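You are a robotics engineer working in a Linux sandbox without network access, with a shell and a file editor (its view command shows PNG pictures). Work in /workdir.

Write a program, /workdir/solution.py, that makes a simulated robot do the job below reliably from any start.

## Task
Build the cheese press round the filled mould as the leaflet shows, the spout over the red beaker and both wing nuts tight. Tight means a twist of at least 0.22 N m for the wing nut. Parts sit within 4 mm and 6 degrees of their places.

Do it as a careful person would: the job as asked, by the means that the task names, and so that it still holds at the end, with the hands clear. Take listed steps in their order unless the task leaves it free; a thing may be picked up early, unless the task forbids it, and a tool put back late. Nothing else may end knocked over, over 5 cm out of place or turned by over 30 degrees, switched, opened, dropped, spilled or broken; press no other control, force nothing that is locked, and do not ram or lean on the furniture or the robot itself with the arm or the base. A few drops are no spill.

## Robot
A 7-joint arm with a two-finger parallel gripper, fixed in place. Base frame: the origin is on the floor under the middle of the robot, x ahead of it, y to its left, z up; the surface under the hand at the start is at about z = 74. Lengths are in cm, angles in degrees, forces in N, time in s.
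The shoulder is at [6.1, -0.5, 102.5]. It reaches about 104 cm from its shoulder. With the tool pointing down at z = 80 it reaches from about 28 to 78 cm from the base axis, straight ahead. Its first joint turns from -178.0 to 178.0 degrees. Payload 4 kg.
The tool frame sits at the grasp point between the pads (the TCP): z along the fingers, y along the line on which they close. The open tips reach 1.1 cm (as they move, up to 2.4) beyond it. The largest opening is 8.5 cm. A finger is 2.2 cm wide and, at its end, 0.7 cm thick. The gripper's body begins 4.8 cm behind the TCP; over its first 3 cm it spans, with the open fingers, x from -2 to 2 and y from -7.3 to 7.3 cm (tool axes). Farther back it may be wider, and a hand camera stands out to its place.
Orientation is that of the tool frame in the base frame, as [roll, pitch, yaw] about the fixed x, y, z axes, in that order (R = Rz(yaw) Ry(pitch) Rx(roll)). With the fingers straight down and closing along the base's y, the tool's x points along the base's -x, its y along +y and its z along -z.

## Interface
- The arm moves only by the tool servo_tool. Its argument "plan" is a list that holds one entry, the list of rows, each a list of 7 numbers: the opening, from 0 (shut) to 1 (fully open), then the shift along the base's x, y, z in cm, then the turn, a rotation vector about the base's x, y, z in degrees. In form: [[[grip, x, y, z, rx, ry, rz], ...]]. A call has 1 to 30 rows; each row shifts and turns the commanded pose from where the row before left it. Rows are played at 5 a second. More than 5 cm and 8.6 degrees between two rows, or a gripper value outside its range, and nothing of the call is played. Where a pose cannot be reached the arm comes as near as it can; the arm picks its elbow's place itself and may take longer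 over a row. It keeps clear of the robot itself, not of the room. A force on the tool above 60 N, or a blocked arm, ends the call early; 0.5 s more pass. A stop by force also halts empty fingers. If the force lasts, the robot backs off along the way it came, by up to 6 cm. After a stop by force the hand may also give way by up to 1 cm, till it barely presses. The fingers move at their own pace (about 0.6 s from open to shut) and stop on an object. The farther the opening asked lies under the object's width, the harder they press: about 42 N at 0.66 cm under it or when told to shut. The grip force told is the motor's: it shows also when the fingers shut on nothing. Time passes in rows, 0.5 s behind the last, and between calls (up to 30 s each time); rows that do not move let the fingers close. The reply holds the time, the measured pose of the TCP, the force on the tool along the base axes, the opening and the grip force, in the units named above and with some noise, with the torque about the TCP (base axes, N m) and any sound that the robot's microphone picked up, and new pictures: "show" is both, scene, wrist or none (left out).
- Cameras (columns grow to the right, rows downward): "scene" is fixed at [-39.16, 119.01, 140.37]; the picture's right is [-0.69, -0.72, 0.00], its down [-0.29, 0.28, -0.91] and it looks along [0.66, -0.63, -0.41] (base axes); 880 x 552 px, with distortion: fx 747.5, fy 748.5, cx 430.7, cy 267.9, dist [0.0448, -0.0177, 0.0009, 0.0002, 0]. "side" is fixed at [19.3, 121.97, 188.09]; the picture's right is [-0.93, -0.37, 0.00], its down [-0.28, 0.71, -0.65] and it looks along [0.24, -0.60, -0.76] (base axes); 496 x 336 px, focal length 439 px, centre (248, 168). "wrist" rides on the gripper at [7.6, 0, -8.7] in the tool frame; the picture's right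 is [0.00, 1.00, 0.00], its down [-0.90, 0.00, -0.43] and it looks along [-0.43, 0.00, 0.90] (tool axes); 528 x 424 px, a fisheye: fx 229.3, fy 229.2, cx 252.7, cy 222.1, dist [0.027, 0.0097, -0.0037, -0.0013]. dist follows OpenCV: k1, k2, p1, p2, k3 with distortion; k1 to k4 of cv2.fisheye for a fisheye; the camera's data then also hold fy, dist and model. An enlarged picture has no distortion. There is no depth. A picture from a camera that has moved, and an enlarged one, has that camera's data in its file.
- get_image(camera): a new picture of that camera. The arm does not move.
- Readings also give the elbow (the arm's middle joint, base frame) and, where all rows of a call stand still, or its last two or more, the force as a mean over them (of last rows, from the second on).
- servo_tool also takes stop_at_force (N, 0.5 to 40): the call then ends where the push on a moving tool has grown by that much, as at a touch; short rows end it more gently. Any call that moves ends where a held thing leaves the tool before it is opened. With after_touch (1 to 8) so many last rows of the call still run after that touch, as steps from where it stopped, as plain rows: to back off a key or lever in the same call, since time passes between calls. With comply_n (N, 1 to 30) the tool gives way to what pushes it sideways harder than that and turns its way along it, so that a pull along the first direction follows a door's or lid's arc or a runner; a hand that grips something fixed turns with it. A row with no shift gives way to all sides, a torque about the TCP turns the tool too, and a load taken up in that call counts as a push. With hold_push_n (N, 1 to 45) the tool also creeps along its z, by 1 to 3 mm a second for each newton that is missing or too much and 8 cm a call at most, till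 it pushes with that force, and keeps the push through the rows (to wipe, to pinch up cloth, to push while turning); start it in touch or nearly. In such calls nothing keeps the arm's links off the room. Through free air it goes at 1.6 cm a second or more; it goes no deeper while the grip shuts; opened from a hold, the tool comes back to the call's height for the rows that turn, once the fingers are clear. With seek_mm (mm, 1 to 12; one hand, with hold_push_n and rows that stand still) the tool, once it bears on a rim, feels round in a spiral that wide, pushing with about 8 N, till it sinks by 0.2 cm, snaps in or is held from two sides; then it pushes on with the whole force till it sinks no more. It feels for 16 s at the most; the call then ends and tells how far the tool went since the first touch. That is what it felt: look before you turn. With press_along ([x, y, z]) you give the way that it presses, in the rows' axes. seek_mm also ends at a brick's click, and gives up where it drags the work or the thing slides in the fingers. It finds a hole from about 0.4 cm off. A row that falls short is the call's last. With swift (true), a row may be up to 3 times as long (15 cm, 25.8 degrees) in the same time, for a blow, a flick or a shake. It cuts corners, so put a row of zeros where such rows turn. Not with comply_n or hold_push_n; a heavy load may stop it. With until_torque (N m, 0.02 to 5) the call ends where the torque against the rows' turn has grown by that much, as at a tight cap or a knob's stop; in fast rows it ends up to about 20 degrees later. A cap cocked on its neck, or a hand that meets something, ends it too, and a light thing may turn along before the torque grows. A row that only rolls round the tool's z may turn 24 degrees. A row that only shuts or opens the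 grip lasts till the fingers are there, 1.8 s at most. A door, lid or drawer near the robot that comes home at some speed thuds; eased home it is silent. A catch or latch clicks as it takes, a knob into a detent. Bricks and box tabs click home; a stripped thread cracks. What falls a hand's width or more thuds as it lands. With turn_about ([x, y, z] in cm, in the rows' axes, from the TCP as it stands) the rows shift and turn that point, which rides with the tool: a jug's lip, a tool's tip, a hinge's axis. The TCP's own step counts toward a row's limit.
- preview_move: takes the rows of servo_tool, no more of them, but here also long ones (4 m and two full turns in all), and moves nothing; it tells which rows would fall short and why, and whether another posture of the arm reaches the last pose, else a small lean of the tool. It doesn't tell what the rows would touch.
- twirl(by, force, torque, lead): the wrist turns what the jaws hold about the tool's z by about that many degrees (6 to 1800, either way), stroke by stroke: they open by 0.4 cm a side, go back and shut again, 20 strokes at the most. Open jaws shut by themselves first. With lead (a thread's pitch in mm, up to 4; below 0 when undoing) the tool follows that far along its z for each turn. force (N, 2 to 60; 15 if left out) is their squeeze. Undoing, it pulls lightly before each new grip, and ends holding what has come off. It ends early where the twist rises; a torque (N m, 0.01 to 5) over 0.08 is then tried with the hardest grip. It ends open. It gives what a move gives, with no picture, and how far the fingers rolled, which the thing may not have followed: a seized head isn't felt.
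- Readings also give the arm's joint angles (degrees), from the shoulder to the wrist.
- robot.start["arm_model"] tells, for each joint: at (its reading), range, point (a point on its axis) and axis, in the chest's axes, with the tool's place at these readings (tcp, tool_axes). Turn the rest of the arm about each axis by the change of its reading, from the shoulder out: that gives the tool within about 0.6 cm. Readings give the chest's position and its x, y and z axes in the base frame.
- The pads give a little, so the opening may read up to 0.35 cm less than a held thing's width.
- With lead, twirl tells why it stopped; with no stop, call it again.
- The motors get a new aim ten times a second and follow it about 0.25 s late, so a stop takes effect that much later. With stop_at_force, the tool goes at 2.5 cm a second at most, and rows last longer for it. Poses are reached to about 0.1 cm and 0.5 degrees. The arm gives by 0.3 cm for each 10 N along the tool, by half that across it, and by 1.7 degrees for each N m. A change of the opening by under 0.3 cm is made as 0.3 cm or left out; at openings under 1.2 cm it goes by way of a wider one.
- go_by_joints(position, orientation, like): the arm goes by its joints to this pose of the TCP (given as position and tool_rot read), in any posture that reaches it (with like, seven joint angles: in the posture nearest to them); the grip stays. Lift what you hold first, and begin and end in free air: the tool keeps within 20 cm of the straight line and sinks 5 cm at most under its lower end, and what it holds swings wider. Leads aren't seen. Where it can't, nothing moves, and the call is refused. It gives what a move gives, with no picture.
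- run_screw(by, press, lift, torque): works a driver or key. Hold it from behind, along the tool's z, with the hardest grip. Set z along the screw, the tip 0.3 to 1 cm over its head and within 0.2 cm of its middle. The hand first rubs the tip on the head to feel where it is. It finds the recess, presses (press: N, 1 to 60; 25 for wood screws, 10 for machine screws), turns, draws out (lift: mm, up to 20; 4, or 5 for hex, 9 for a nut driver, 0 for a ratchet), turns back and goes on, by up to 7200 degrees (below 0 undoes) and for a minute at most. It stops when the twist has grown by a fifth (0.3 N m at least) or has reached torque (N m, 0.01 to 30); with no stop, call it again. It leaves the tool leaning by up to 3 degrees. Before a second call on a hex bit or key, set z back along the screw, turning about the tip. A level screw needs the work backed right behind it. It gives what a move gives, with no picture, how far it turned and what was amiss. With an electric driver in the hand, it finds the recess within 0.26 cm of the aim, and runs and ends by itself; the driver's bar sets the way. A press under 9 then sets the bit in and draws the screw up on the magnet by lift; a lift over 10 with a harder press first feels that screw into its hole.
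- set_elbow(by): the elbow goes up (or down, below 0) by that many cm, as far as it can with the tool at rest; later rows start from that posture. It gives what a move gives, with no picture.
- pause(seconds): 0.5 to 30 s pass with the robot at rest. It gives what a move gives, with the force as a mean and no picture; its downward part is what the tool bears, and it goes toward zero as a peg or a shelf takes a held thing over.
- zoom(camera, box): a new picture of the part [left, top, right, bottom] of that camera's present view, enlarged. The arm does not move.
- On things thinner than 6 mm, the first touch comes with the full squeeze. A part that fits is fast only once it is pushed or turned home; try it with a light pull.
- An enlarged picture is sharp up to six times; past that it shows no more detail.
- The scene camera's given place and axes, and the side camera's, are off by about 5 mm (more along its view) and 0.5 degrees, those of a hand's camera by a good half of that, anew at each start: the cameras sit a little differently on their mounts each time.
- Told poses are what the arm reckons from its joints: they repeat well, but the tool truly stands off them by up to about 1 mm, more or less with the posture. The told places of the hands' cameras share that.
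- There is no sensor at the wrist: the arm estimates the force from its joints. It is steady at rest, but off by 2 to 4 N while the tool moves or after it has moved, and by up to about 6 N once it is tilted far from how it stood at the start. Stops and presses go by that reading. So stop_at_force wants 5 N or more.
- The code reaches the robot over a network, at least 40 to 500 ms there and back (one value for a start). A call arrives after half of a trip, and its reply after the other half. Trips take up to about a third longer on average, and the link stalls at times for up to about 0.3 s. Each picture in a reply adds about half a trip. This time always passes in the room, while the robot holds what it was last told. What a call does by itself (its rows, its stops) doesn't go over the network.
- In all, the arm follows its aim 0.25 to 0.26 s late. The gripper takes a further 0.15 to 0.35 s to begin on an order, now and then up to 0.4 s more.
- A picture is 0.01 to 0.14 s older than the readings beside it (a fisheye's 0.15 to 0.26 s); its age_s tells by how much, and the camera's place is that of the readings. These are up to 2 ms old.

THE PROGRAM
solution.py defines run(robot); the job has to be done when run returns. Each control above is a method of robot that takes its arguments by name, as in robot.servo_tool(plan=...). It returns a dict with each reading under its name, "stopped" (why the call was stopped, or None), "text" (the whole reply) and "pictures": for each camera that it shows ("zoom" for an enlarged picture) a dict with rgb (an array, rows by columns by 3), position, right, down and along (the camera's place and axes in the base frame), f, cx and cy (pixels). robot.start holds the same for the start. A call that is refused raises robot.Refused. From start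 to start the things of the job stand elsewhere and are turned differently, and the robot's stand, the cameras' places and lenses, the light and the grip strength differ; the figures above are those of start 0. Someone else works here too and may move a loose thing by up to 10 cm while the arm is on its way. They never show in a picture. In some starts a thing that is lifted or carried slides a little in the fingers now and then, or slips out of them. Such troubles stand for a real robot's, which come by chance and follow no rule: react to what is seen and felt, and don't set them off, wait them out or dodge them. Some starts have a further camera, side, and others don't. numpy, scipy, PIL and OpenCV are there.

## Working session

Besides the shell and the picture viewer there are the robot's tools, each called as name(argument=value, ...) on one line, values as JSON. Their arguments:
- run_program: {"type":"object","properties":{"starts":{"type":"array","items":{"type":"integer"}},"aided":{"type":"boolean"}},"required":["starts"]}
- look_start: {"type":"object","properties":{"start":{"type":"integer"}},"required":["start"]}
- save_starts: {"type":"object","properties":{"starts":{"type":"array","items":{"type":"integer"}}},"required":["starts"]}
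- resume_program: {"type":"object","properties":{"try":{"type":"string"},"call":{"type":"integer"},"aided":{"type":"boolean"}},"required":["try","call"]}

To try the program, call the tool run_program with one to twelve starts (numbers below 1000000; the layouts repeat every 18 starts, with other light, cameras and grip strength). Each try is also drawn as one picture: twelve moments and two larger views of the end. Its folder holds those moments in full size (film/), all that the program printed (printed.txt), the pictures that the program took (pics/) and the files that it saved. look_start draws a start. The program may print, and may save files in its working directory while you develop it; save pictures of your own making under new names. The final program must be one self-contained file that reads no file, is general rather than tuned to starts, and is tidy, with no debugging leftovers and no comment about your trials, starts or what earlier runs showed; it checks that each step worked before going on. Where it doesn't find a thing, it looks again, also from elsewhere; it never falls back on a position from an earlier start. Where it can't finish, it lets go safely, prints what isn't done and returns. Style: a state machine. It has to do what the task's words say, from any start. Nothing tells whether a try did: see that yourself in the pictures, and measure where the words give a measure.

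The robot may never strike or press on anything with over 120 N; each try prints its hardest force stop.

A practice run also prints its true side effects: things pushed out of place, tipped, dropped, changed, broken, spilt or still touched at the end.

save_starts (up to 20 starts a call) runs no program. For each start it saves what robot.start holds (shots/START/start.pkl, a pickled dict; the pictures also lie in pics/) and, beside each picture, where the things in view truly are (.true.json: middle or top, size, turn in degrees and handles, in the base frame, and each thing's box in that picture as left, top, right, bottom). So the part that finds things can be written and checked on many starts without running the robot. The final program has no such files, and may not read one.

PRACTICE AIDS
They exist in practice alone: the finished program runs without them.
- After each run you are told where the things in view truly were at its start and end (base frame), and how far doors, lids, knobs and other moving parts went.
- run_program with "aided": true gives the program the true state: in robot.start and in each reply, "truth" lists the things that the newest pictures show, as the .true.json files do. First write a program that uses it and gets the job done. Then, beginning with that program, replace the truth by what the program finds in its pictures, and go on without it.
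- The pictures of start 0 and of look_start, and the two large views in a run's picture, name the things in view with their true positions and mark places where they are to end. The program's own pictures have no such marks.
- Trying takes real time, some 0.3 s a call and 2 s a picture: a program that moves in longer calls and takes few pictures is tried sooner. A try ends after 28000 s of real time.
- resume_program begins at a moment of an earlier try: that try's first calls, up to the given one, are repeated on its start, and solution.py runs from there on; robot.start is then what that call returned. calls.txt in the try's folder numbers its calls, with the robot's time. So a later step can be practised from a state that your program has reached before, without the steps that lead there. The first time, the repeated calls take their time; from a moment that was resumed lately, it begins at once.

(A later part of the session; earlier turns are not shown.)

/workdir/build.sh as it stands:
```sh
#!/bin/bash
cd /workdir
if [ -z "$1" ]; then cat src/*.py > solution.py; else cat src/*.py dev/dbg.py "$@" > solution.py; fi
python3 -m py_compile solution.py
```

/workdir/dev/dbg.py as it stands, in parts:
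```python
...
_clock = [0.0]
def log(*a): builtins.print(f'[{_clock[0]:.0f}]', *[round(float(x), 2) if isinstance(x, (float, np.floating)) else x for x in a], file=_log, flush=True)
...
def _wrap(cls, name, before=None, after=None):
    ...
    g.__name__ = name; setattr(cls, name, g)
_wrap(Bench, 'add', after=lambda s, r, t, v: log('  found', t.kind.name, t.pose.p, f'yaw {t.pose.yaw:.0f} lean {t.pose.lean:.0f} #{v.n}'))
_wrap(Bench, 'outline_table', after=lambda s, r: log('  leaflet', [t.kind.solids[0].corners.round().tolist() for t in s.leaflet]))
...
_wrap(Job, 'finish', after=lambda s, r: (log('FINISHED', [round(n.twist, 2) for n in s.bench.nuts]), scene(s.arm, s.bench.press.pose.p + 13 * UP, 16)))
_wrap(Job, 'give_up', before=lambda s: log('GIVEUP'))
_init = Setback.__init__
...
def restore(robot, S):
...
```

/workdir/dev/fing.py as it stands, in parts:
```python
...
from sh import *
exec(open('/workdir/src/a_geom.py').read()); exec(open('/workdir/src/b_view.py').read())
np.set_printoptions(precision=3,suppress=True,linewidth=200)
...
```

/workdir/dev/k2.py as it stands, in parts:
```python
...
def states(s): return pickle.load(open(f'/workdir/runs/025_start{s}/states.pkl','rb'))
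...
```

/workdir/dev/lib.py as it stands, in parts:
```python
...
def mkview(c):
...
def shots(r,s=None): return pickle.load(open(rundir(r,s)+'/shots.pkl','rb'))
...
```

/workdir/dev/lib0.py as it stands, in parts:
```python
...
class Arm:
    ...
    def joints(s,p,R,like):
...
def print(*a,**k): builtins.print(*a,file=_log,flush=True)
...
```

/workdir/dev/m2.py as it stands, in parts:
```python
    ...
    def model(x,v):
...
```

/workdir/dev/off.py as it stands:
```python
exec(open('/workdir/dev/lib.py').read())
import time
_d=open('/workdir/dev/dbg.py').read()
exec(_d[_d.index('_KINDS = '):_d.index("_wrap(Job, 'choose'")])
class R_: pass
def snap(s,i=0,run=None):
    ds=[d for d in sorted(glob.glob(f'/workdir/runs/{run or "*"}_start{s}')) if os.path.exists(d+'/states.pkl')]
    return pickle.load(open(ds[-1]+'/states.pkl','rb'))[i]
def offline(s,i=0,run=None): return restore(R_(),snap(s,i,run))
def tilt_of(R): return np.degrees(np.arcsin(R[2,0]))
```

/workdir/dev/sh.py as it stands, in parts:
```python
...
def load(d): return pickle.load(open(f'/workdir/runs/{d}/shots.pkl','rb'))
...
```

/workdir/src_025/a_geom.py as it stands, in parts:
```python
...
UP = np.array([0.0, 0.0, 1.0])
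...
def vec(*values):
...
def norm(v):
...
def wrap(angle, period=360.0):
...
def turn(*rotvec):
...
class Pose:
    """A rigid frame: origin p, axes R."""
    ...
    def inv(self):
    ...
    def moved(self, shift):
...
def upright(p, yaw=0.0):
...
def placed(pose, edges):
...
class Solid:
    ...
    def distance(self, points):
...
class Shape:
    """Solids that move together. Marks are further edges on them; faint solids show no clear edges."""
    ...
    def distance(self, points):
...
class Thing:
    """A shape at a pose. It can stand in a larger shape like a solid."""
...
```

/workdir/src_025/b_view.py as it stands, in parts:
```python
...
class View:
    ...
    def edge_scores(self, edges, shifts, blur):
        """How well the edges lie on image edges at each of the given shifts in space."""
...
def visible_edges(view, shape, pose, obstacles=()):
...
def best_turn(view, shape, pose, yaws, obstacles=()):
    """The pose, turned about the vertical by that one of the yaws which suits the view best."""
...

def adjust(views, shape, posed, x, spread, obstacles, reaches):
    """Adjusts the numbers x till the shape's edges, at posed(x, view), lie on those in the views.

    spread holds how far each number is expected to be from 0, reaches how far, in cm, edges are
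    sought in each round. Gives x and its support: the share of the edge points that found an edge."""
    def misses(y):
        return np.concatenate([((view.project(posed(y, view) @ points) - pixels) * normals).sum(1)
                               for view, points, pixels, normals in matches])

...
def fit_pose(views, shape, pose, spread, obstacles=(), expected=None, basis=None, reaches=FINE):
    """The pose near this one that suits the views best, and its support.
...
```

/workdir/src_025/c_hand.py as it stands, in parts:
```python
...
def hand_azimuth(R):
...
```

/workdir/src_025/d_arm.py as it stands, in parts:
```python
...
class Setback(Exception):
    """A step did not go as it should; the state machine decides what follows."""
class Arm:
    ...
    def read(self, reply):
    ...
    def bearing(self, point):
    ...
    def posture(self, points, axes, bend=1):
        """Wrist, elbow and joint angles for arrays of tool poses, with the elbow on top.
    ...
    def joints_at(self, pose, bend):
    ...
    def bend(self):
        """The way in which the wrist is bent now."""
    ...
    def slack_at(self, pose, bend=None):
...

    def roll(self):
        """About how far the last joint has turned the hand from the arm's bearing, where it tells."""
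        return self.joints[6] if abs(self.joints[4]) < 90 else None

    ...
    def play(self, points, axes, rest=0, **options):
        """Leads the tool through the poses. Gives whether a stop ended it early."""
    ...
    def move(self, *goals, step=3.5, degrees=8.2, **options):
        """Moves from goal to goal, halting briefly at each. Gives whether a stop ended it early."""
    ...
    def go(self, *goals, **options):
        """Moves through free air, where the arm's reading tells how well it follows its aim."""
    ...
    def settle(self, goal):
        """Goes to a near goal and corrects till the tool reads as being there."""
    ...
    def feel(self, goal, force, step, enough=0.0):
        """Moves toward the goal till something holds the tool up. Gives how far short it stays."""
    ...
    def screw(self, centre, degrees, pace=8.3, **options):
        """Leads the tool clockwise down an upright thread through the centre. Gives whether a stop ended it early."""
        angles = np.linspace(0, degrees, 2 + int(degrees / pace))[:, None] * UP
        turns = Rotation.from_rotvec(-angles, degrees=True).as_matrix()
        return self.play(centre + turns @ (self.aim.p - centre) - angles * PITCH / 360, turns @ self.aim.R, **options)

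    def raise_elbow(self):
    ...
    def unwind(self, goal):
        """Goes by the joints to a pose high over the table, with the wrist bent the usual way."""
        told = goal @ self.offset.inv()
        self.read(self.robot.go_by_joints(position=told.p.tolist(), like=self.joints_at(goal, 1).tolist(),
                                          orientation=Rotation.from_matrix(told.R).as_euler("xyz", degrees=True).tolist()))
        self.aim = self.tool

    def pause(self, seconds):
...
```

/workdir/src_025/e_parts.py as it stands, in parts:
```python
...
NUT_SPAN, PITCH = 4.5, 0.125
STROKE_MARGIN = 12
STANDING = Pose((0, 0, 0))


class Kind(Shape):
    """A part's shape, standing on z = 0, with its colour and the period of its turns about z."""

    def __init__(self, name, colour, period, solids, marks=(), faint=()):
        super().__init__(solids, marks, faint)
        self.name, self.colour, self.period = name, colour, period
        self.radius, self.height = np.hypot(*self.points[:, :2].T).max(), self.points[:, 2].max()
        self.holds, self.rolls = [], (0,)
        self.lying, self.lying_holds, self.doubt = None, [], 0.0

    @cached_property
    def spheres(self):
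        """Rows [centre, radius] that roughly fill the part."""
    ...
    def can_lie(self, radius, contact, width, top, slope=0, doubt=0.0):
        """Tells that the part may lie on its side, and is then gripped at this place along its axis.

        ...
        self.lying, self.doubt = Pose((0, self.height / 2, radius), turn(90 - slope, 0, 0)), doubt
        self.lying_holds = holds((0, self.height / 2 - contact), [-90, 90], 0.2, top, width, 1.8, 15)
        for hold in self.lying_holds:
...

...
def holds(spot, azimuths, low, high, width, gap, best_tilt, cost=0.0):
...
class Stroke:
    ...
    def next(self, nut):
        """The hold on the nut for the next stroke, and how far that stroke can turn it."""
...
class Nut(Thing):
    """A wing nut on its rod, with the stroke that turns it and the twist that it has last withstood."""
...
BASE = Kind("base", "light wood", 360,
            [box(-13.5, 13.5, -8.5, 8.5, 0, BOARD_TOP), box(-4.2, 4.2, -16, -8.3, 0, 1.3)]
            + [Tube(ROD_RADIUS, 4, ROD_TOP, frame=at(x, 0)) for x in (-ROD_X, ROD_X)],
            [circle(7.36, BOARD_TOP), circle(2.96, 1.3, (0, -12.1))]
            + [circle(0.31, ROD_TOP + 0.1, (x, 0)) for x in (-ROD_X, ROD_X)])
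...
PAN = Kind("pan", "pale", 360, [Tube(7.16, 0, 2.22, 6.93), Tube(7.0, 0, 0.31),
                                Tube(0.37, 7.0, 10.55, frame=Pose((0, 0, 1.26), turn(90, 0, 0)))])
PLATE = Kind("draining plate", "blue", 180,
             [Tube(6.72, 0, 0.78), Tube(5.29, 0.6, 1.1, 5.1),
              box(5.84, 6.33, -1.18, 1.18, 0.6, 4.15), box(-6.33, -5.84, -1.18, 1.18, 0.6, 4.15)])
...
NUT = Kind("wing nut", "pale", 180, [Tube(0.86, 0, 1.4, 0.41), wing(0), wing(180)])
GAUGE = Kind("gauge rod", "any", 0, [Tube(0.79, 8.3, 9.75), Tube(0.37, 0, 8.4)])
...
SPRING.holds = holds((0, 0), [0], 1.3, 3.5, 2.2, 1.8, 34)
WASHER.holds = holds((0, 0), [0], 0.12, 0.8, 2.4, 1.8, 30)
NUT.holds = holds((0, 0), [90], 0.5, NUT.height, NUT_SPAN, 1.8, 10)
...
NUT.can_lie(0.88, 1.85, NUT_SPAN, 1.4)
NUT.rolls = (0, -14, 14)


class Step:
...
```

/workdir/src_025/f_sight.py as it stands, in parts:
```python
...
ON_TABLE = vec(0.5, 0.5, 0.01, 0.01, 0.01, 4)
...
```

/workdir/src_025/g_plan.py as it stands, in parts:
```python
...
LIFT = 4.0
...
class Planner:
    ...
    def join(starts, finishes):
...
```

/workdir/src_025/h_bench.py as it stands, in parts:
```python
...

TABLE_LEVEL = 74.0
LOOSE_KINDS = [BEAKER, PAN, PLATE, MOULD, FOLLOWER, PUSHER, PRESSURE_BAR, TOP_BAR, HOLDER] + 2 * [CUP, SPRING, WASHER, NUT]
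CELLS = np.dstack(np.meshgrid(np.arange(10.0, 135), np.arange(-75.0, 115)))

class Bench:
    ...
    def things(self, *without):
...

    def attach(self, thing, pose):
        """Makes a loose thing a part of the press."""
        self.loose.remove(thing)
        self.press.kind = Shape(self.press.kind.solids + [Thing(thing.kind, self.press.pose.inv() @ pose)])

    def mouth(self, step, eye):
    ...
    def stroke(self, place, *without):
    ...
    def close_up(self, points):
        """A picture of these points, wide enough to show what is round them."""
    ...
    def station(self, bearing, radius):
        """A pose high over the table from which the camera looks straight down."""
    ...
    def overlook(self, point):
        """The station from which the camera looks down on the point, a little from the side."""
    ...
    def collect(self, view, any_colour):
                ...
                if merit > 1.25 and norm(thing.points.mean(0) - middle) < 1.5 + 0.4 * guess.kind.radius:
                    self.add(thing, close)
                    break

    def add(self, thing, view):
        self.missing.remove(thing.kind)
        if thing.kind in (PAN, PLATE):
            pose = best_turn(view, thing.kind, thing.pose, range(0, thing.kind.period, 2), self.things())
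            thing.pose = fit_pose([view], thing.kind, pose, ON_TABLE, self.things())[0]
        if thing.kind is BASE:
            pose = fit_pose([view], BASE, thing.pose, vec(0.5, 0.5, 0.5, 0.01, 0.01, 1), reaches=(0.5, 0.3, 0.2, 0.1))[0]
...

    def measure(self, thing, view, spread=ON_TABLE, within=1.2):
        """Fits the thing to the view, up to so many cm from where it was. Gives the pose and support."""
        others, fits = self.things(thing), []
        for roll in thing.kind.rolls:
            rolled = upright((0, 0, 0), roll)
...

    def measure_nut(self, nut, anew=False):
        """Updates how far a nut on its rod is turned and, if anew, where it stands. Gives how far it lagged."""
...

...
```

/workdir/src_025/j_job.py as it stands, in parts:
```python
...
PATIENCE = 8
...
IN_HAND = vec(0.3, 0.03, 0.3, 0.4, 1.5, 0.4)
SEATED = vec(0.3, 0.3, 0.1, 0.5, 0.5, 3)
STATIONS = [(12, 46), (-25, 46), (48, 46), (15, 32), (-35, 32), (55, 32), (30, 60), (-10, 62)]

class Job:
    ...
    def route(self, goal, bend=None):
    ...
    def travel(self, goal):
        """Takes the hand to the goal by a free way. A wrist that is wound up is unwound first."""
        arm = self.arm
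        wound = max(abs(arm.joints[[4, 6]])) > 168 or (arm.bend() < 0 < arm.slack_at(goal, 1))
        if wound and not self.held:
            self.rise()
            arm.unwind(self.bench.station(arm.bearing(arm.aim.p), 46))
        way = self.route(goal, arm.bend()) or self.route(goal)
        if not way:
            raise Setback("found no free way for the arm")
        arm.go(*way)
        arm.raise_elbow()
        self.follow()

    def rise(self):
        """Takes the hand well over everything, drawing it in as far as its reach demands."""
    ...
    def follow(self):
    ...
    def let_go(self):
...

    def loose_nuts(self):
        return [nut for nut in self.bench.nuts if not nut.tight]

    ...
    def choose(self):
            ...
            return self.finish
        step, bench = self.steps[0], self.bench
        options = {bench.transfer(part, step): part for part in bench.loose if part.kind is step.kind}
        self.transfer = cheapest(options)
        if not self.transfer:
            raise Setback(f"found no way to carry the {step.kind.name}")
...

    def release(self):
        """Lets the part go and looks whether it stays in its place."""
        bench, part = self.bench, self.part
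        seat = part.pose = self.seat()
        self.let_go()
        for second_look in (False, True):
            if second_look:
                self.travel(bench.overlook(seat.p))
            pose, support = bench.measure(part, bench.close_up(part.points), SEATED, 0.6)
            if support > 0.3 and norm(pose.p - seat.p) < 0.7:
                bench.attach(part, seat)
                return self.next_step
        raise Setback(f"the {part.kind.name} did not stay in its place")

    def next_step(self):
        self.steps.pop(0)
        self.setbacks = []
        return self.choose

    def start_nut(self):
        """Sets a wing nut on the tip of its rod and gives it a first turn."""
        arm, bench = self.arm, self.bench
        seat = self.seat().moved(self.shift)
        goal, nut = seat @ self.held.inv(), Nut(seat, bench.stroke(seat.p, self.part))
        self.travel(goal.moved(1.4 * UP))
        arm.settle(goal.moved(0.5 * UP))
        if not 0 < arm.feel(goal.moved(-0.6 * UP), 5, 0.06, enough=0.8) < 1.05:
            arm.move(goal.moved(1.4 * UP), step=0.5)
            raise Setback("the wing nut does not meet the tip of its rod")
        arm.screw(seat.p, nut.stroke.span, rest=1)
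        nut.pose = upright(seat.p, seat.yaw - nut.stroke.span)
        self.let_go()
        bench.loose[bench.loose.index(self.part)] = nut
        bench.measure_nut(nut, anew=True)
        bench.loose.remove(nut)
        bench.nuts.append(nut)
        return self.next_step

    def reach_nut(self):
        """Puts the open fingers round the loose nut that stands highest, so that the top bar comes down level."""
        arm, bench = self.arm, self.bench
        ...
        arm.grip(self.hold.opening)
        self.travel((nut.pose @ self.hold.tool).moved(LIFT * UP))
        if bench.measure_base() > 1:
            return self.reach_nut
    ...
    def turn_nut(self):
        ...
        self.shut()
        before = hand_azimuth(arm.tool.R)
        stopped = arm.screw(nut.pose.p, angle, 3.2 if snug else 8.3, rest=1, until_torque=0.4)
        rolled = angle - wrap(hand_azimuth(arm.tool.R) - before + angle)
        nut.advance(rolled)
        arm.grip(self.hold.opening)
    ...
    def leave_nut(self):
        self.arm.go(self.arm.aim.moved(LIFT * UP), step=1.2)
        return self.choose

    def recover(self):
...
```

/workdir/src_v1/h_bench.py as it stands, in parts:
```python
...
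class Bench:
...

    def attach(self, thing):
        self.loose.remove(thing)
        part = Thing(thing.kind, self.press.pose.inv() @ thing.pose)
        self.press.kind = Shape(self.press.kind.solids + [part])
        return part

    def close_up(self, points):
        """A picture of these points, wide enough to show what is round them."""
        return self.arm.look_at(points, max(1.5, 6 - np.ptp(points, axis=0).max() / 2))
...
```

View /workdir/v/a.png

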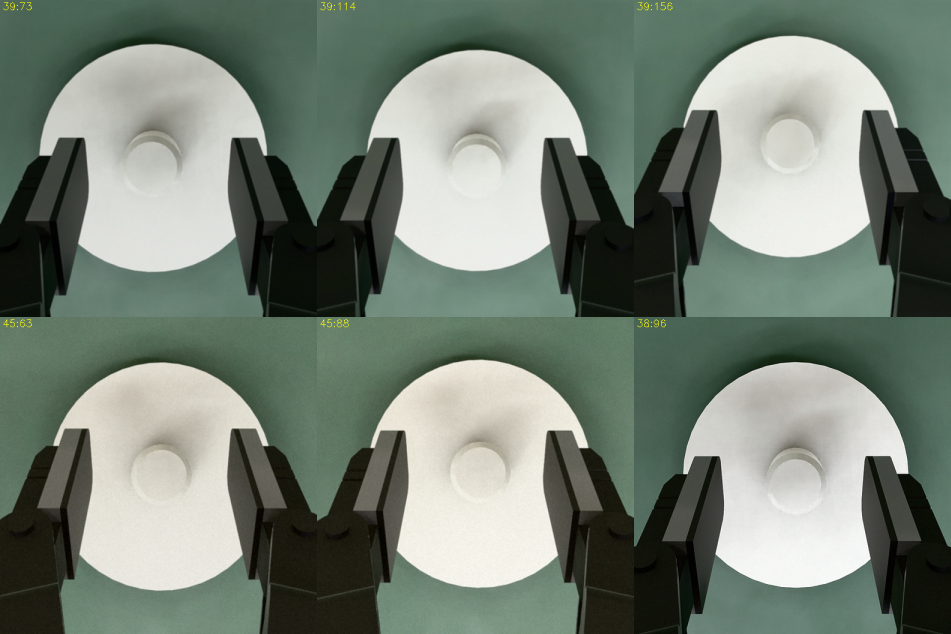

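```bash
cd /workdir; cat > dev/k3.py <<'EOF'
exec(open('/workdir/dev/lib.py').read())
import re, collections
K={k.name:k for k in LOOSE_KINDS+[GAUGE]}; out=collections.defaultdict(list)
for d in sorted(glob.glob('/workdir/runs/025_start*')):
    L=open(d+'/log.txt',errors='ignore').read(); S=pickle.load(open(d+'/shots.pkl','rb'))
    for m in re.finditer(r'fit approach (.*?) #(\d+) sup (\S+) \[(.*?)\] yaw (\S+) lean (\S+)',L):
        if m[1] in('wing nut',) or float(m[6])>5: continue
        k=K[m[1]]; v=mkview(S[int(m[2])]); p=upright(np.array(m[4].split(),float),float(m[5]))
        q,s=fit_pose([v],k,p,vec(.5,.5,.15,.01,.01,4))
        out[m[1]].append(f'{d[-2:]}:r{norm(p.p[:2]-[6,0]):.0f} {q.p[2]-p.p[2]:+.2f} {float(m[3]):.2f}>{s:.2f}')
for k,v in out.items(): print(k,' | '.join(v))
EOF
python3 dev/k3.py
```

```text
beaker 31:r80 -0.05 0.96>0.98 | 33:r65 +0.15 0.57>0.94 | 37:r93 +0.03 0.99>0.98 | 38:r92 +0.16 0.67>0.97 | 39:r97 +0.19 0.54>0.95 | 40:r95 +0.00 0.00>0.00 | 40:r94 +0.03 0.98>0.97 | 42:r88 -0.05 0.95>0.94 | 44:r78 +0.13 0.81>0.94 | 45:r88 +0.01 0.95>0.95 | 46:r92 +0.05 0.91>0.94 | 47:r99 +0.13 0.71>0.93 | 47:r100 +0.00 0.94>0.95 | 52:r76 -0.02 0.94>0.96
pan 31:r71 -0.09 0.74>0.80 | 33:r72 +0.01 0.85>0.89 | 37:r81 +0.07 0.73>0.89 | 38:r85 -0.04 0.97>0.83 | 38:r91 +0.08 0.83>0.92 | 39:r85 +0.06 0.78>0.81 | 40:r80 +0.03 0.90>0.88 | 42:r76 -0.11 0.69>0.77 | 44:r69 -0.02 0.91>0.87 | 45:r80 -0.06 0.81>0.84 | 46:r80 +0.00 0.80>0.80 | 47:r84 -0.05 0.84>0.78 | 52:r78 -0.06 0.83>0.77
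draining plate 31:r74 -0.09 0.67>0.77 | 33:r81 +0.04 0.77>0.79 | 37:r76 +0.14 0.52>0.76 | 38:r77 +0.00 0.85>0.85 | 39:r83 +0.14 0.65>0.81 | 40:r80 -0.01 0.75>0.75 | 42:r80 -0.12 0.71>0.80 | 44:r89 -0.01 0.77>0.77 | 45:r68 -0.01 0.77>0.76 | 46:r75 -0.03 0.82>0.81 | 47:r91 -0.00 0.70>0.69 | 47:r83 -0.03 0.76>0.77 | 52:r82 -0.01 0.77>0.77
mould 31:r59 -0.08 0.91>0.92 | 33:r54 +0.01 0.93>0.89 | 37:r64 +0.05 0.82>0.90 | 38:r62 +0.01 0.94>0.94 | 39:r66 +0.11 0.59>0.91 | 40:r62 -0.01 0.85>0.87 | 42:r61 -0.08 0.88>0.92 | 44:r57 +0.01 0.04>0.06 | 44:r63 +0.04 0.93>0.97 | 45:r57 +0.01 0.92>0.92 | 46:r59 -0.03 0.92>0.92 | 47:r67 -0.03 0.86>0.89 | 52:r59 -0.04 0.89>0.90
follower 31:r75 -0.02 0.99>0.97 | 33:r80 +0.07 1.00>1.00 | 37:r73 -0.00 0.92>0.92 | 38:r83 +0.08 1.00>1.00 | 39:r84 +0.14 0.43>1.00 | 39:r84 -0.32 0.02>1.00 | 39:r84 -0.11 0.30>1.00 | 40:r68 +0.00 0.90>0.90 | 42:r79 -0.03 0.89>0.91 | 44:r59 +0.05 1.00>1.00 | 45:r89 +0.15 0.00>1.00 | 45:r89 +0.06 1.00>1.00 | 46:r76 -0.02 0.94>0.96 | 47:r79 +0.02 0.94>0.96 | 52:r63 -0.05 0.99>0.97
pusher 31:r39 -0.06 1.00>1.00 | 33:r46 +0.01 0.95>0.95 | 37:r53 -0.00 0.99>0.99 | 38:r43 +0.03 1.00>1.00 | 39:r48 -0.27 0.88>1.00 | 40:r42 +0.00 0.98>0.98 | 42:r43 -0.06 0.98>0.97 | 44:r66 +0.00 0.97>0.97 | 45:r43 -0.05 0.98>0.97 | 46:r46 -0.05 1.00>1.00 | 47:r55 -0.02 0.98>0.99 | 52:r43 -0.02 0.99>0.98
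pressure bar 31:r52 -0.04 0.94>1.00 | 33:r49 +0.02 1.00>1.00 | 37:r56 -0.01 1.00>1.00 | 38:r54 +0.00 1.00>1.00 | 39:r54 -0.29 0.84>0.94 | 40:r51 -0.00 0.96>0.98 | 42:r58 -0.08 0.91>1.00 | 44:r42 -0.02 1.00>1.00 | 45:r56 +0.02 1.00>1.00 | 46:r57 -0.07 0.98>1.00 | 47:r68 +0.11 0.82>0.89 | 52:r51 -0.09 0.87>1.00
spring cup 31:r71 -0.03 0.97>0.96 | 31:r33 -0.01 0.92>0.92 | 33:r71 +0.06 0.89>0.88 | 33:r42 +0.11 0.99>0.88 | 37:r63 +0.02 0.90>0.91 | 37:r52 -0.01 0.90>0.92 | 38:r73 +0.04 0.91>0.92 | 38:r72 +0.07 0.95>0.95 | 39:r51 -0.22 0.97>0.93 | 39:r40 -0.18 0.96>0.93 | 40:r64 -0.01 0.93>0.91 | 40:r35 +0.01 0.86>0.85 | 42:r68 +0.02 0.84>0.83 | 42:r64 -0.01 0.95>0.88 | 44:r49 +0.06 0.88>0.88 | 44:r28 +0.01 0.92>0.92 | 45:r76 +0.02 0.96>0.94 | 45:r66 -0.00 0.94>0.92 | 46:r73 -0.01 0.95>0.94 | 46:r66 +0.02 0.91>0.91 | 47:r62 -0.08 0.83>0.88 | 47:r45 -0.07 0.82>0.82 | 52:r69 -0.02 0.98>0.97 | 52:r46 +0.01 0.90>0.89
spring 31:r63 -0.25 0.84>0.82 | 31:r59 -0.19 0.81>0.86 | 33:r64 -0.19 0.92>0.90 | 33:r52 -0.11 0.84>0.84 | 37:r65 -0.26 0.82>0.83 | 37:r42 -0.14 0.93>0.95 | 38:r44 -0.24 0.90>0.90 | 38:r35 -0.21 0.92>0.92 | 39:r71 -0.17 0.83>0.84 | 39:r61 -0.28 0.74>0.81 | 40:r58 -0.22 0.82>0.83 | 40:r42 -0.18 0.83>0.84 | 42:r57 -0.18 0.81>0.66 | 42:r43 -0.08 0.92>0.89 | 44:r26 -0.19 0.86>0.90 | 44:r21 -0.21 0.89>0.85 | 45:r53 -0.05 0.63>0.64 | 45:r47 -0.22 0.86>0.84 | 46:r63 -0.16 0.91>0.90 | 46:r55 -0.18 0.89>0.90 | 47:r71 -0.12 0.67>0.70 | 47:r50 -0.17 0.79>0.83 | 52:r59 -0.22 0.91>0.87 | 52:r35 -0.24 0.81>0.87
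top bar 31:r46 +0.02 0.79>0.78 | 33:r54 +0.07 0.75>0.77 | 37:r64 -0.01 0.75>0.75 | 38:r53 -0.08 0.77>0.78 | 39:r66 -0.10 0.77>0.80 | 40:r56 +0.05 0.71>0.69 | 42:r59 -0.03 0.69>0.69 | 44:r66 +0.08 0.81>0.72 | 45:r62 +0.07 0.93>0.94 | 46:r56 -0.05 0.78>0.79 | 47:r57 +0.03 0.82>0.80 | 52:r56 +0.02 0.75>0.77
washer 31:r56 -0.05 0.94>0.93 | 31:r39 -0.09 0.84>0.85 | 33:r58 -0.00 0.92>0.92 | 33:r34 -0.25 0.83>0.86 | 37:r51 -0.00 0.96>0.92 | 37:r39 -0.26 0.93>0.88 | 38:r53 -0.15 0.87>0.93 | 38:r49 -0.07 0.99>0.88 | 39:r72 -0.26 0.92>0.94 | 39:r73 -0.28 0.94>0.91 | 39:r73 -0.19 0.87>0.89 | 39:r73 -0.30 0.88>0.86 | 39:r74 -0.19 0.90>0.88 | 40:r49 -0.07 0.89>0.90 | 40:r33 -0.05 0.88>0.92 | 42:r53 -0.13 0.86>0.88 | 42:r67 -0.11 0.93>0.91 | 44:r42 -0.08 0.88>0.84 | 44:r29 +0.16 0.96>0.98 | 45:r56 -0.07 0.91>0.91 | 45:r46 -0.11 0.92>0.93 | 46:r43 +0.01 0.93>0.92 | 46:r38 -0.22 0.83>0.90 | 47:r73 -0.04 0.83>0.85 | 47:r64 -0.09 0.84>0.88 | 47:r65 -0.10 0.82>0.84 | 52:r51 -0.05 0.94>0.93 | 52:r51 -0.07 0.85>0.89 | 52:r52 -0.01 0.93>0.92
gauge rod 31:r53 +0.03 0.97>0.76 | 33:r62 +0.15 0.93>0.75 | 37:r51 +0.07 0.74>0.49 | 38:r55 +0.09 1.00>0.80 | 40:r49 +0.03 0.97>0.77 | 42:r63 -0.02 1.00>0.82 | 44:r38 +0.08 0.99>0.79 | 46:r62 +0.09 0.96>0.82 | 52:r45 +0.05 0.97>0.77
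```

```bash
cd /workdir; cat > dev/k4.py <<'EOF'
exec(open('/workdir/dev/off.py').read())
import re, collections
# seat search from overlook views (the survey's measure_base): the part just placed (true) and the next one (false)
for d in sorted(glob.glob('/workdir/runs/02[25]_start*')):
    L=open(d+'/log.txt',errors='ignore').read(); Sh=pickle.load(open(d+'/shots.pkl','rb')); St=pickle.load(open(d+'/states.pkl','rb')); seen=set(); out=[]
    for i,c in enumerate(Sh):
        if not c['who'].endswith('measure_base/close_up') or 'survey' not in c['who']: continue
        S=[s for s in St if s['t']<=c['t']][-1]
        if S['done'] in seen or not 1<=S['done']<=14: continue
        seen.add(S['done']); j=restore(R_(),S); b=j.bench; v=mkview(c); step=j.steps[0]
        t=Thing(step.kind,b.press.pose@Pose(step.place)); p,s0=b.measure(t,v,SEATED,.6)
        last=b.press.kind.solids[-1]; b.press.kind=Shape(b.press.kind.solids[:-1]); t1=Thing(last.kind,b.press.pose@last.pose); q,s1=b.measure(t1,v,SEATED,.6)
        o=f'T {t1.kind.name} {s1:.2f} d{norm(q.p-t1.pose.p):.2f}; F {t.kind.name} {s0:.2f} d{norm(p.p-t.pose.p):.2f}'
        out.append(o)
    if out: print(d[-11:],' | '.join(out))
EOF
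python3 dev/k4.py
```

```text
022_start18 T pressure bar 0.83 d0.06; F spring cup 0.23 d0.56 | T washer 0.78 d0.10; F washer 0.30 d0.74
022_start21 T pusher 0.91 d0.33; F pressure bar 0.15 d0.81
022_start23 T spring 0.95 d0.15; F spring 0.48 d0.55
022_start24 T spring cup 0.86 d0.15; F spring 0.53 d0.55 | T washer 0.97 d0.08; F wing nut 0.43 d0.76
022_start25 T pusher 0.98 d0.40; F pressure bar 0.21 d0.75
022_start34 T washer 0.94 d0.10; F wing nut 0.39 d0.70
025_start38 T beaker 1.00 d0.17; F pan 0.69 d0.29
025_start39 T mould 0.78 d0.27; F follower 0.64 d0.59 | T spring 0.96 d0.26; F spring 0.55 d0.76 | T top bar 0.73 d0.25; F washer 0.23 d0.76
025_start44 T draining plate 0.81 d0.26; F mould 0.59 d0.54
025_start45 T mould 0.88 d0.34; F follower 0.69 d0.61 | T washer 0.96 d0.12; F wing nut 0.88 d0.05
025_start47 T washer 0.96 d0.10; F washer 0.25 d0.77 | T washer 0.93 d0.15; F wing nut 0.35 d0.76
025_start52 T top bar 0.81 d0.04; F washer 0.30 d0.77
```

```bash
cd /workdir; python3 - <<'EOF'
import re
def sub(f, a, b):
    s = open('src/' + f).read(); assert s.count(a) == 1, (f, a, s.count(a)); open('src/' + f, 'w').write(s.replace(a, b))

# parts
sub('e_parts.py', '''        self.holds, self.rolls = [], (0,)
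''', '''        self.holds, self.rolls, self.key = [], (0,), None
''')
sub('e_parts.py', '''    """A part's shape, standing on z = 0, with its colour and the period of its turns about z."""
''', '''    """A part's shape, standing on z = 0, with its colour and the period of its turns about z.

    Its key, if it has one, is the small piece that shows how it is turned."""
''')
sub('e_parts.py', "[-90, 90], 0.2, top, width, 1.8, 15)", "[-90, 90], GRAZING, top, width, 1.8, 15)")
sub('e_parts.py', "WASHER.holds = holds((0, 0), [0], 0.12, 0.8", "WASHER.holds = holds((0, 0), [0], GRAZING, 0.8")
sub('e_parts.py', "STROKE_MARGIN = 12\n", "STROKE_MARGIN = 12\nGRAZING = -0.04\n")
sub('e_parts.py', "NUT.rolls = (0, -14, 14)\n", "NUT.rolls = (0, -14, 14)\nPAN.key, PLATE.key = Shape(PAN.solids[2:]), Shape(PLATE.solids[2:])\n")

# view
sub('b_view.py', '''def adjust(views,''', '''def key_turn(view, kind, pose, obstacles):
    """The pose, turned till the kind's key lies on edges in the view, and whether the view shows that clearly."""
    def evidence(yaw):
        trial = pose @ upright((0, 0, 0), yaw)
        edges = visible_edges(view, kind, trial, obstacles)
        edges = placed(trial, edges[kind.key.distance(edges[:, :3]) < 0.05])
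        return len(edges) * (view.edge_scores(edges, np.zeros((1, 3)), 1.5)[0] - 0.3) if len(edges) else 0

    yaw = max(range(0, kind.period, 2), key=lambda yaw: evidence(yaw) + 1.5 * (abs(wrap(yaw, kind.period)) < 3))
    return pose @ upright((0, 0, 0), yaw), evidence(yaw) > 3


def adjust(views,''')

# arm
sub('d_arm.py', '''    def roll(self):''', '''    def is_wound(self):
        """Whether a wrist joint is near its end or the shoulder has twisted far from the usual posture."""
        return max(abs(self.joints[[4, 6]])) > 168 or abs(self.joints[0] - self.joints_at(self.tool, 1)[0]) > 75

    def headroom(self, pose, most):
        """How far, up to the most, the tool can rise from this pose."""
        return next((rise for rise in np.arange(most, 2, -0.5) if self.slack_at(pose.moved(rise * UP)) > -0.2), 2)

    def roll(self):''')
sub('d_arm.py', '''        """Goes by the joints to a pose high over the table, with the wrist bent the usual way."""
        told = goal @ self.offset.inv()
        self.read(self.robot.go_by_joints(position=told.p.tolist(), like=self.joints_at(goal, 1).tolist(),
                                          orientation=Rotation.from_matrix(told.R).as_euler("xyz", degrees=True).tolist()))
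        self.aim = self.tool
''', '''        """Goes by the joints to a pose high over the table and the usual posture, if there is a way."""
        told = goal @ self.offset.inv()
        orientation = Rotation.from_matrix(told.R).as_euler("xyz", degrees=True)
        with suppress(self.robot.Refused):
            self.read(self.robot.go_by_joints(position=told.p.tolist(), orientation=orientation.tolist(),
                                              like=self.joints_at(goal, 1).tolist()))
            self.aim = self.tool
''')

# bench
sub('h_bench.py', '''                    self.add(thing, close)
                    break

    def add(self, thing, view):
        self.missing.remove(thing.kind)
        if thing.kind in (PAN, PLATE):
            pose = best_turn(view, thing.kind, thing.pose, range(0, thing.kind.period, 2), self.things())
            thing.pose = fit_pose([view], thing.kind, pose, ON_TABLE, self.things())[0]
''', '''                    self.add(thing, close, any_colour)
                    break

    def add(self, thing, view, lenient):
        if thing.kind.key:
            pose, clear = key_turn(view, thing.kind, thing.pose, self.things())
            if not clear and not lenient:
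                return
            thing.pose = fit_pose([view], thing.kind, pose, ON_TABLE, self.things())[0]
        self.missing.remove(thing.kind)
''')
sub('h_bench.py', '''    def measure(self, thing, view, spread=ON_TABLE, within=1.2):
        """Fits the thing to the view, up to so many cm from where it was. Gives the pose and support."""
        others, fits = self.things(thing), []
''', '''    def measure(self, thing, view, spread=None, within=1.2):
        """Fits the thing to the view, up to so many cm from where it was. Gives the pose and support.

        A large thing's size in the view also tells its height."""
        others, fits = self.things(thing), []
        if spread is None:
            spread = ON_TABLE + vec(0, 0, 0.1 * (thing.kind.radius > 2.5), 0, 0, 0)
''')
sub('h_bench.py', '''    def measure_nut(self, nut, anew=False):''', '''    def examine(self, part, least):
        """Looks for a part in its place on the press, where it needs at least this support.

        Gives its pose, turned as it truly is, or None, and whether the view tells that turn clearly."""
        view = self.close_up(part.points)
        pose, support = self.measure(part, view, SEATED, 0.6)
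        if support < least or norm(pose.p - part.pose.p) > 0.7:
            return None, False
        if not part.kind.key:
            return part.pose, True
        return key_turn(view, part.kind, upright(pose.p, part.pose.yaw), self.things(part))

    def measure_nut(self, nut, anew=False):''')
sub('h_bench.py', "TABLE_LEVEL = 74.0\n", "TABLE_LEVEL = 74.0\nSEATED = vec(0.3, 0.3, 0.1, 0.5, 0.5, 3)\n")
sub('h_bench.py', '''    def attach(self, thing, pose):
        """Makes a loose thing a part of the press."""
        self.loose.remove(thing)
        self.press.kind = Shape(self.press.kind.solids + [Thing(thing.kind, self.press.pose.inv() @ pose)])
''', '''    def attach(self, thing):
        """Makes a loose thing a part of the press; a nut stays a thing of its own."""
        self.loose.remove(thing)
        if thing.kind is NUT:
            self.nuts.append(thing)
        else:
            self.press.kind = Shape(self.press.kind.solids + [Thing(thing.kind, self.press.pose.inv() @ thing.pose)])
''')

# job
sub('j_job.py', "SEATED = vec(0.3, 0.3, 0.1, 0.5, 0.5, 3)\n", "")
sub('j_job.py', '''        """Takes the hand to the goal by a free way. A wrist that is wound up is unwound first."""
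        arm = self.arm
        wound = max(abs(arm.joints[[4, 6]])) > 168 or (arm.bend() < 0 < arm.slack_at(goal, 1))
        if wound and not self.held:
            self.rise()
            arm.unwind(self.bench.station(arm.bearing(arm.aim.p), 46))
        way = self.route(goal, arm.bend()) or self.route(goal)
        if not way:
            raise Setback("found no free way for the arm")
        arm.go(*way)
        arm.raise_elbow()
        self.follow()
''', '''        """Takes the hand to the goal by a free way. An empty hand arrives with the wrist bent the usual way, if it can."""
        arm = self.arm
        usual = not self.held and arm.slack_at(goal, 1) > -0.3
        for _ in range(2):
            way = self.route(goal, arm.bend())
            if (arm.is_wound() and not self.held) or (usual and (arm.bend() < 0 or not way)):
                self.rise()
                arm.unwind(self.bench.station(arm.bearing(arm.aim.p), 46))
                way = self.route(goal, arm.bend())
            way = way or self.route(goal)
            if not way:
                raise Setback("found no free way for the arm")
            arm.go(*way)
            arm.raise_elbow()
            if not usual or arm.bend() > 0:
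                break
        self.follow()
''')
sub('j_job.py', '''        step, bench = self.steps[0], self.bench
        options =''', '''        step, bench = self.steps[0], self.bench
        if self.setbacks and step.kind in bench.missing:
            return self.search_seat
        options =''')
s = open('src/j_job.py').read()
a, b = s.index('    def release(self):'), s.index('    def reach_nut(self):')
s = s[:a] + '''    def release(self):
        """Lets the part go and looks whether it stays in its place."""
        self.part.pose = self.seat()
        self.let_go()
        pose, clear = self.bench.examine(self.part, 0.3)
        return self.next_step if clear and self.is_true(pose) else self.inspect

    def search_seat(self):
        """A part that is nowhere on the table may have dropped into its place."""
        step, bench = self.steps[0], self.bench
        self.part = Thing(step.kind, bench.press.pose @ Pose(step.place))
        bench.missing.remove(step.kind)
        bench.loose.append(self.part)
        return self.inspect_nut if step.kind is NUT else self.inspect

    def inspect(self):
        """Looks from above whether the part is in its place. One that sits there turned wrongly is taken anew."""
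        part = self.part
        self.travel(self.bench.overlook(part.pose.p))
        pose, _ = self.bench.examine(part, 0.7 - 0.03 * len(self.setbacks))
        if not pose:
            raise Setback(f"the {part.kind.name} is not in its place")
        if self.is_true(pose):
            return self.next_step
        part.pose = pose
        self.setbacks.append(f"the {part.kind.name} is turned wrongly")
        return self.choose if len(self.setbacks) <= PATIENCE else self.give_up

    def next_step(self):
        self.bench.attach(self.part)
        self.steps.pop(0)
        self.setbacks = []
        return self.choose

    def start_nut(self):
        """Sets a wing nut on the tip of its rod and gives it a first turn."""
        arm = self.arm
        seat = self.seat().moved(self.shift)
        goal = seat @ self.held.inv()
        self.travel(goal.moved(1.4 * UP))
        arm.settle(goal.moved(0.5 * UP))
        if not 0 < arm.feel(goal.moved(-0.6 * UP), 5, 0.06, enough=0.8) < 1.05:
            arm.move(goal.moved(1.4 * UP), step=0.5)
            raise Setback("the wing nut does not meet the tip of its rod")
        rolled, _ = arm.screw(seat.p, self.bench.stroke(seat.p, self.part).span, rest=1)
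        self.part.pose = upright(seat.p, seat.yaw - rolled)
        self.let_go()
        return self.inspect_nut

    def inspect_nut(self):
        """Looks whether the nut sits on its rod, and how it is turned."""
        bench, part = self.bench, self.part
        self.part = Nut(part.pose, bench.stroke(part.pose.p, part))
        bench.loose[bench.loose.index(part)] = self.part
        bench.measure_nut(self.part, anew=True)
        return self.next_step

''' + s[b:]
open('src/j_job.py', 'w').write(s)
sub('j_job.py', '''    def loose_nuts(self):''', '''    def is_true(self, pose):
        """Whether this pose of the part is turned like its place."""
        return abs(wrap(pose.yaw - self.part.pose.yaw, self.part.kind.period or 360)) < 5

    def loose_nuts(self):''')
sub('j_job.py', '''        self.travel((nut.pose @ self.hold.tool).moved(LIFT * UP))
''', '''        tool = nut.pose @ self.hold.tool
        self.travel(tool.moved(arm.headroom(tool, LIFT) * UP))
''')
sub('j_job.py', '''        self.arm.go(self.arm.aim.moved(LIFT * UP), step=1.2)
        return self.choose
''', '''        arm = self.arm
        arm.go(arm.aim.moved(arm.headroom(arm.aim, LIFT) * UP), step=1.2)
        return self.choose
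''')
sub('j_job.py', '''        before = hand_azimuth(arm.tool.R)
        stopped = arm.screw(nut.pose.p, angle, 3.2 if snug else 8.3, rest=1, until_torque=0.4)
        rolled = angle - wrap(hand_azimuth(arm.tool.R) - before + angle)
''', '''        rolled, stopped = arm.screw(nut.pose.p, angle, 3.2 if snug else 8.3, rest=1, until_torque=0.4)
''')
sub('d_arm.py', '''        """Leads the tool clockwise down an upright thread through the centre. Gives whether a stop ended it early."""
''', '''        """Leads the tool clockwise down an upright thread through the centre.

        Gives how far it has turned, and whether a stop ended it early."""
        before = hand_azimuth(self.tool.R)
''')
sub('d_arm.py', '''        return self.play(centre + turns @ (self.aim.p - centre) - angles * PITCH / 360, turns @ self.aim.R, **options)
''', '''        stopped = self.play(centre + turns @ (self.aim.p - centre) - angles * PITCH / 360, turns @ self.aim.R, **options)
        return degrees - wrap(hand_azimuth(self.tool.R) - before + degrees), stopped
''')
EOF
head -12 src/a_geom.py; grep -n "best_turn" src/*.py
```

```text
from functools import cached_property, lru_cache

import cv2
import numpy as np
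from scipy.sparse.csgraph import dijkstra
from scipy.spatial.transform import Rotation

UP = np.array([0.0, 0.0, 1.0])


# ---------------------------------------------------------------- geometry

src/b_view.py:128:def best_turn(view, shape, pose, yaws, obstacles=()):
src/h_bench.py:214:            pose = best_turn(view, NUT, nut.pose, turns, others)
```

```bash
cd /workdir; python3 - <<'EOF'
def sub(f, a, b):
    s = open(f).read(); assert s.count(a) == 1, (f, a, s.count(a)); open(f, 'w').write(s.replace(a, b))
sub('src/a_geom.py', "from functools", "from contextlib import suppress\nfrom functools")
sub('src/h_bench.py', '''    def examine(self, part, least):
        """Looks for a part in its place on the press, where it needs at least this support.
''', '''    def examine(self, part, least, within):
        """Looks for a part on the press, with at least this support and within so many cm of its place.
''')
sub('src/h_bench.py', "norm(pose.p - part.pose.p) > 0.7:", "norm(pose.p - part.pose.p) > within:")
sub('src/j_job.py', "examine(self.part, 0.3)", "examine(self.part, 0.3, 0.7)")
sub('src/j_job.py', "examine(part, 0.7 - 0.03 * len(self.setbacks))", "examine(part, 0.5, 0.5)")
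sub('src/j_job.py', '''        bench.loose.append(self.part)
        return self.inspect_nut''', '''        bench.loose.append(self.part)
        self.travel(bench.overlook(self.part.pose.p))
        return self.inspect_nut''')
sub('dev/dbg.py', "after=lambda s, r, t, v: log('  found', t.kind.name,", "after=lambda s, r, t, v, *a: log('  found' if t in s.loose or t.kind is BASE else '  UNCLEAR', t.kind.name,")
s = open('dev/dbg.py').read()
s = s.replace("_wrap(Job, 'give_up',", "_wrap(Job, 'inspect', before=lambda s: log('INSPECT', s.part.kind.name))\n_wrap(Job, 'search_seat', before=lambda s: log('SEARCH SEAT'))\n_kt = key_turn\ndef key_turn(view, kind, pose, obstacles):\n    r = _kt(view, kind, pose, obstacles); log('  key', kind.name, wrap(r[0].yaw - pose.yaw), r[1]); return r\n_wrap(Job, 'give_up',")
open('dev/dbg.py', 'w').write(s)
EOF
cat dev/e11.py; cat dev/none.py; python3 -m pyflakes <(cat src/*.py) 2>&1 | head
cat > dev/k5.py <<'EOF'
exec(open('/workdir/dev/off.py').read())
# planning regression: every choose of the given run's snapshots for washers and nuts
for s in (31,33,37,38,39,40,42,44,45,46,47,52):
    S=pickle.load(open(f'/workdir/runs/025_start{s}/states.pkl','rb')); out=[]; seen=set()
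    for st in S:
        if st['tag'] in('washer','wing nut') and (st['done'],len(out)>99) not in seen:
            seen.add((st['done'],False)); j=restore(R_(),st); t0=time.time()
            try: j.choose(); t=j.transfer; out.append(f"{st['tag']} {t.cost:.1f} t{tilt_of(t.source.R@t.hold.tool.R):.0f} {time.time()-t0:.0f}s")
            except Setback as e: out.append(str(e))
    print(s,' | '.join(out),flush=True)
EOF
python3 dev/k5.py
```

```text
_f=Job.finish; _again=[]
def finish(self):
    if not _again:
        _again.append(1); log('RECHECK')
        for n in self.bench.nuts: n.tight=False
        return self.choose
    return _f(self)
Job.finish=finish
def _cap(s):
    if _clock[0]>1900: raise RuntimeError('time cap')
_wrap(Job,'recover',before=_cap); _wrap(Job,'leave_nut',before=_cap)
python3.13: No module named pyflakes
31 washer 0.8 t18 0s | washer 1.4 t18 0s | wing nut 37.5 t-30 2s | wing nut 37.5 t-30 1s
33 washer 0.7 t18 0s | washer 2.4 t26 0s | wing nut 37.5 t-30 2s | wing nut 37.9 t-30 1s
37 washer 1.0 t18 0s | washer 1.4 t18 0s | wing nut 37.4 t-30 1s | wing nut 38.5 t-30 1s
38 washer 1.0 t26 0s | washer 1.1 t18 0s | wing nut 38.2 t-30 1s | wing nut 38.6 t-30 1s
39 washer 0.3 t26 0s
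40 washer 1.0 t18 0s | washer 1.6 t18 0s | wing nut 45.0 t-6 5s | wing nut 45.6 t10 3s
42 washer 0.9 t18 0s | washer 1.2 t10 0s | wing nut 37.3 t50 1s | wing nut 37.4 t-30 1s
44 washer 1.3 t26 0s | washer 2.9 t10 0s | wing nut 38.1 t-30 3s | wing nut 46.9 t2 2s
45 washer 0.8 t18 0s | washer 1.1 t18 0s | wing nut 37.5 t-30 1s
46 washer 1.3 t26 0s | washer 1.4 t18 0s | wing nut 37.5 t-30 2s | wing nut 38.1 t-30 1s
47 washer 0.2 t26 0s | washer 0.4 t18 0s | wing nut 37.4 t-30 2s | wing nut 38.6 t-30 1s
52 washer 1.0 t18 0s | washer 1.2 t10 0s | wing nut 44.5 t2 4s | wing nut 46.2 t26 2s
```

```bash
cd /workdir; cat > dev/cap.py <<'EOF'
def _cap(s):
    if _clock[0]>2100: raise RuntimeError('time cap')
_wrap(Job,'recover',before=_cap); _wrap(Job,'leave_nut',before=_cap)
EOF
./build.sh dev/cap.py; rm -rf src_027; cp -r src src_027
```

```text
(no output)
```

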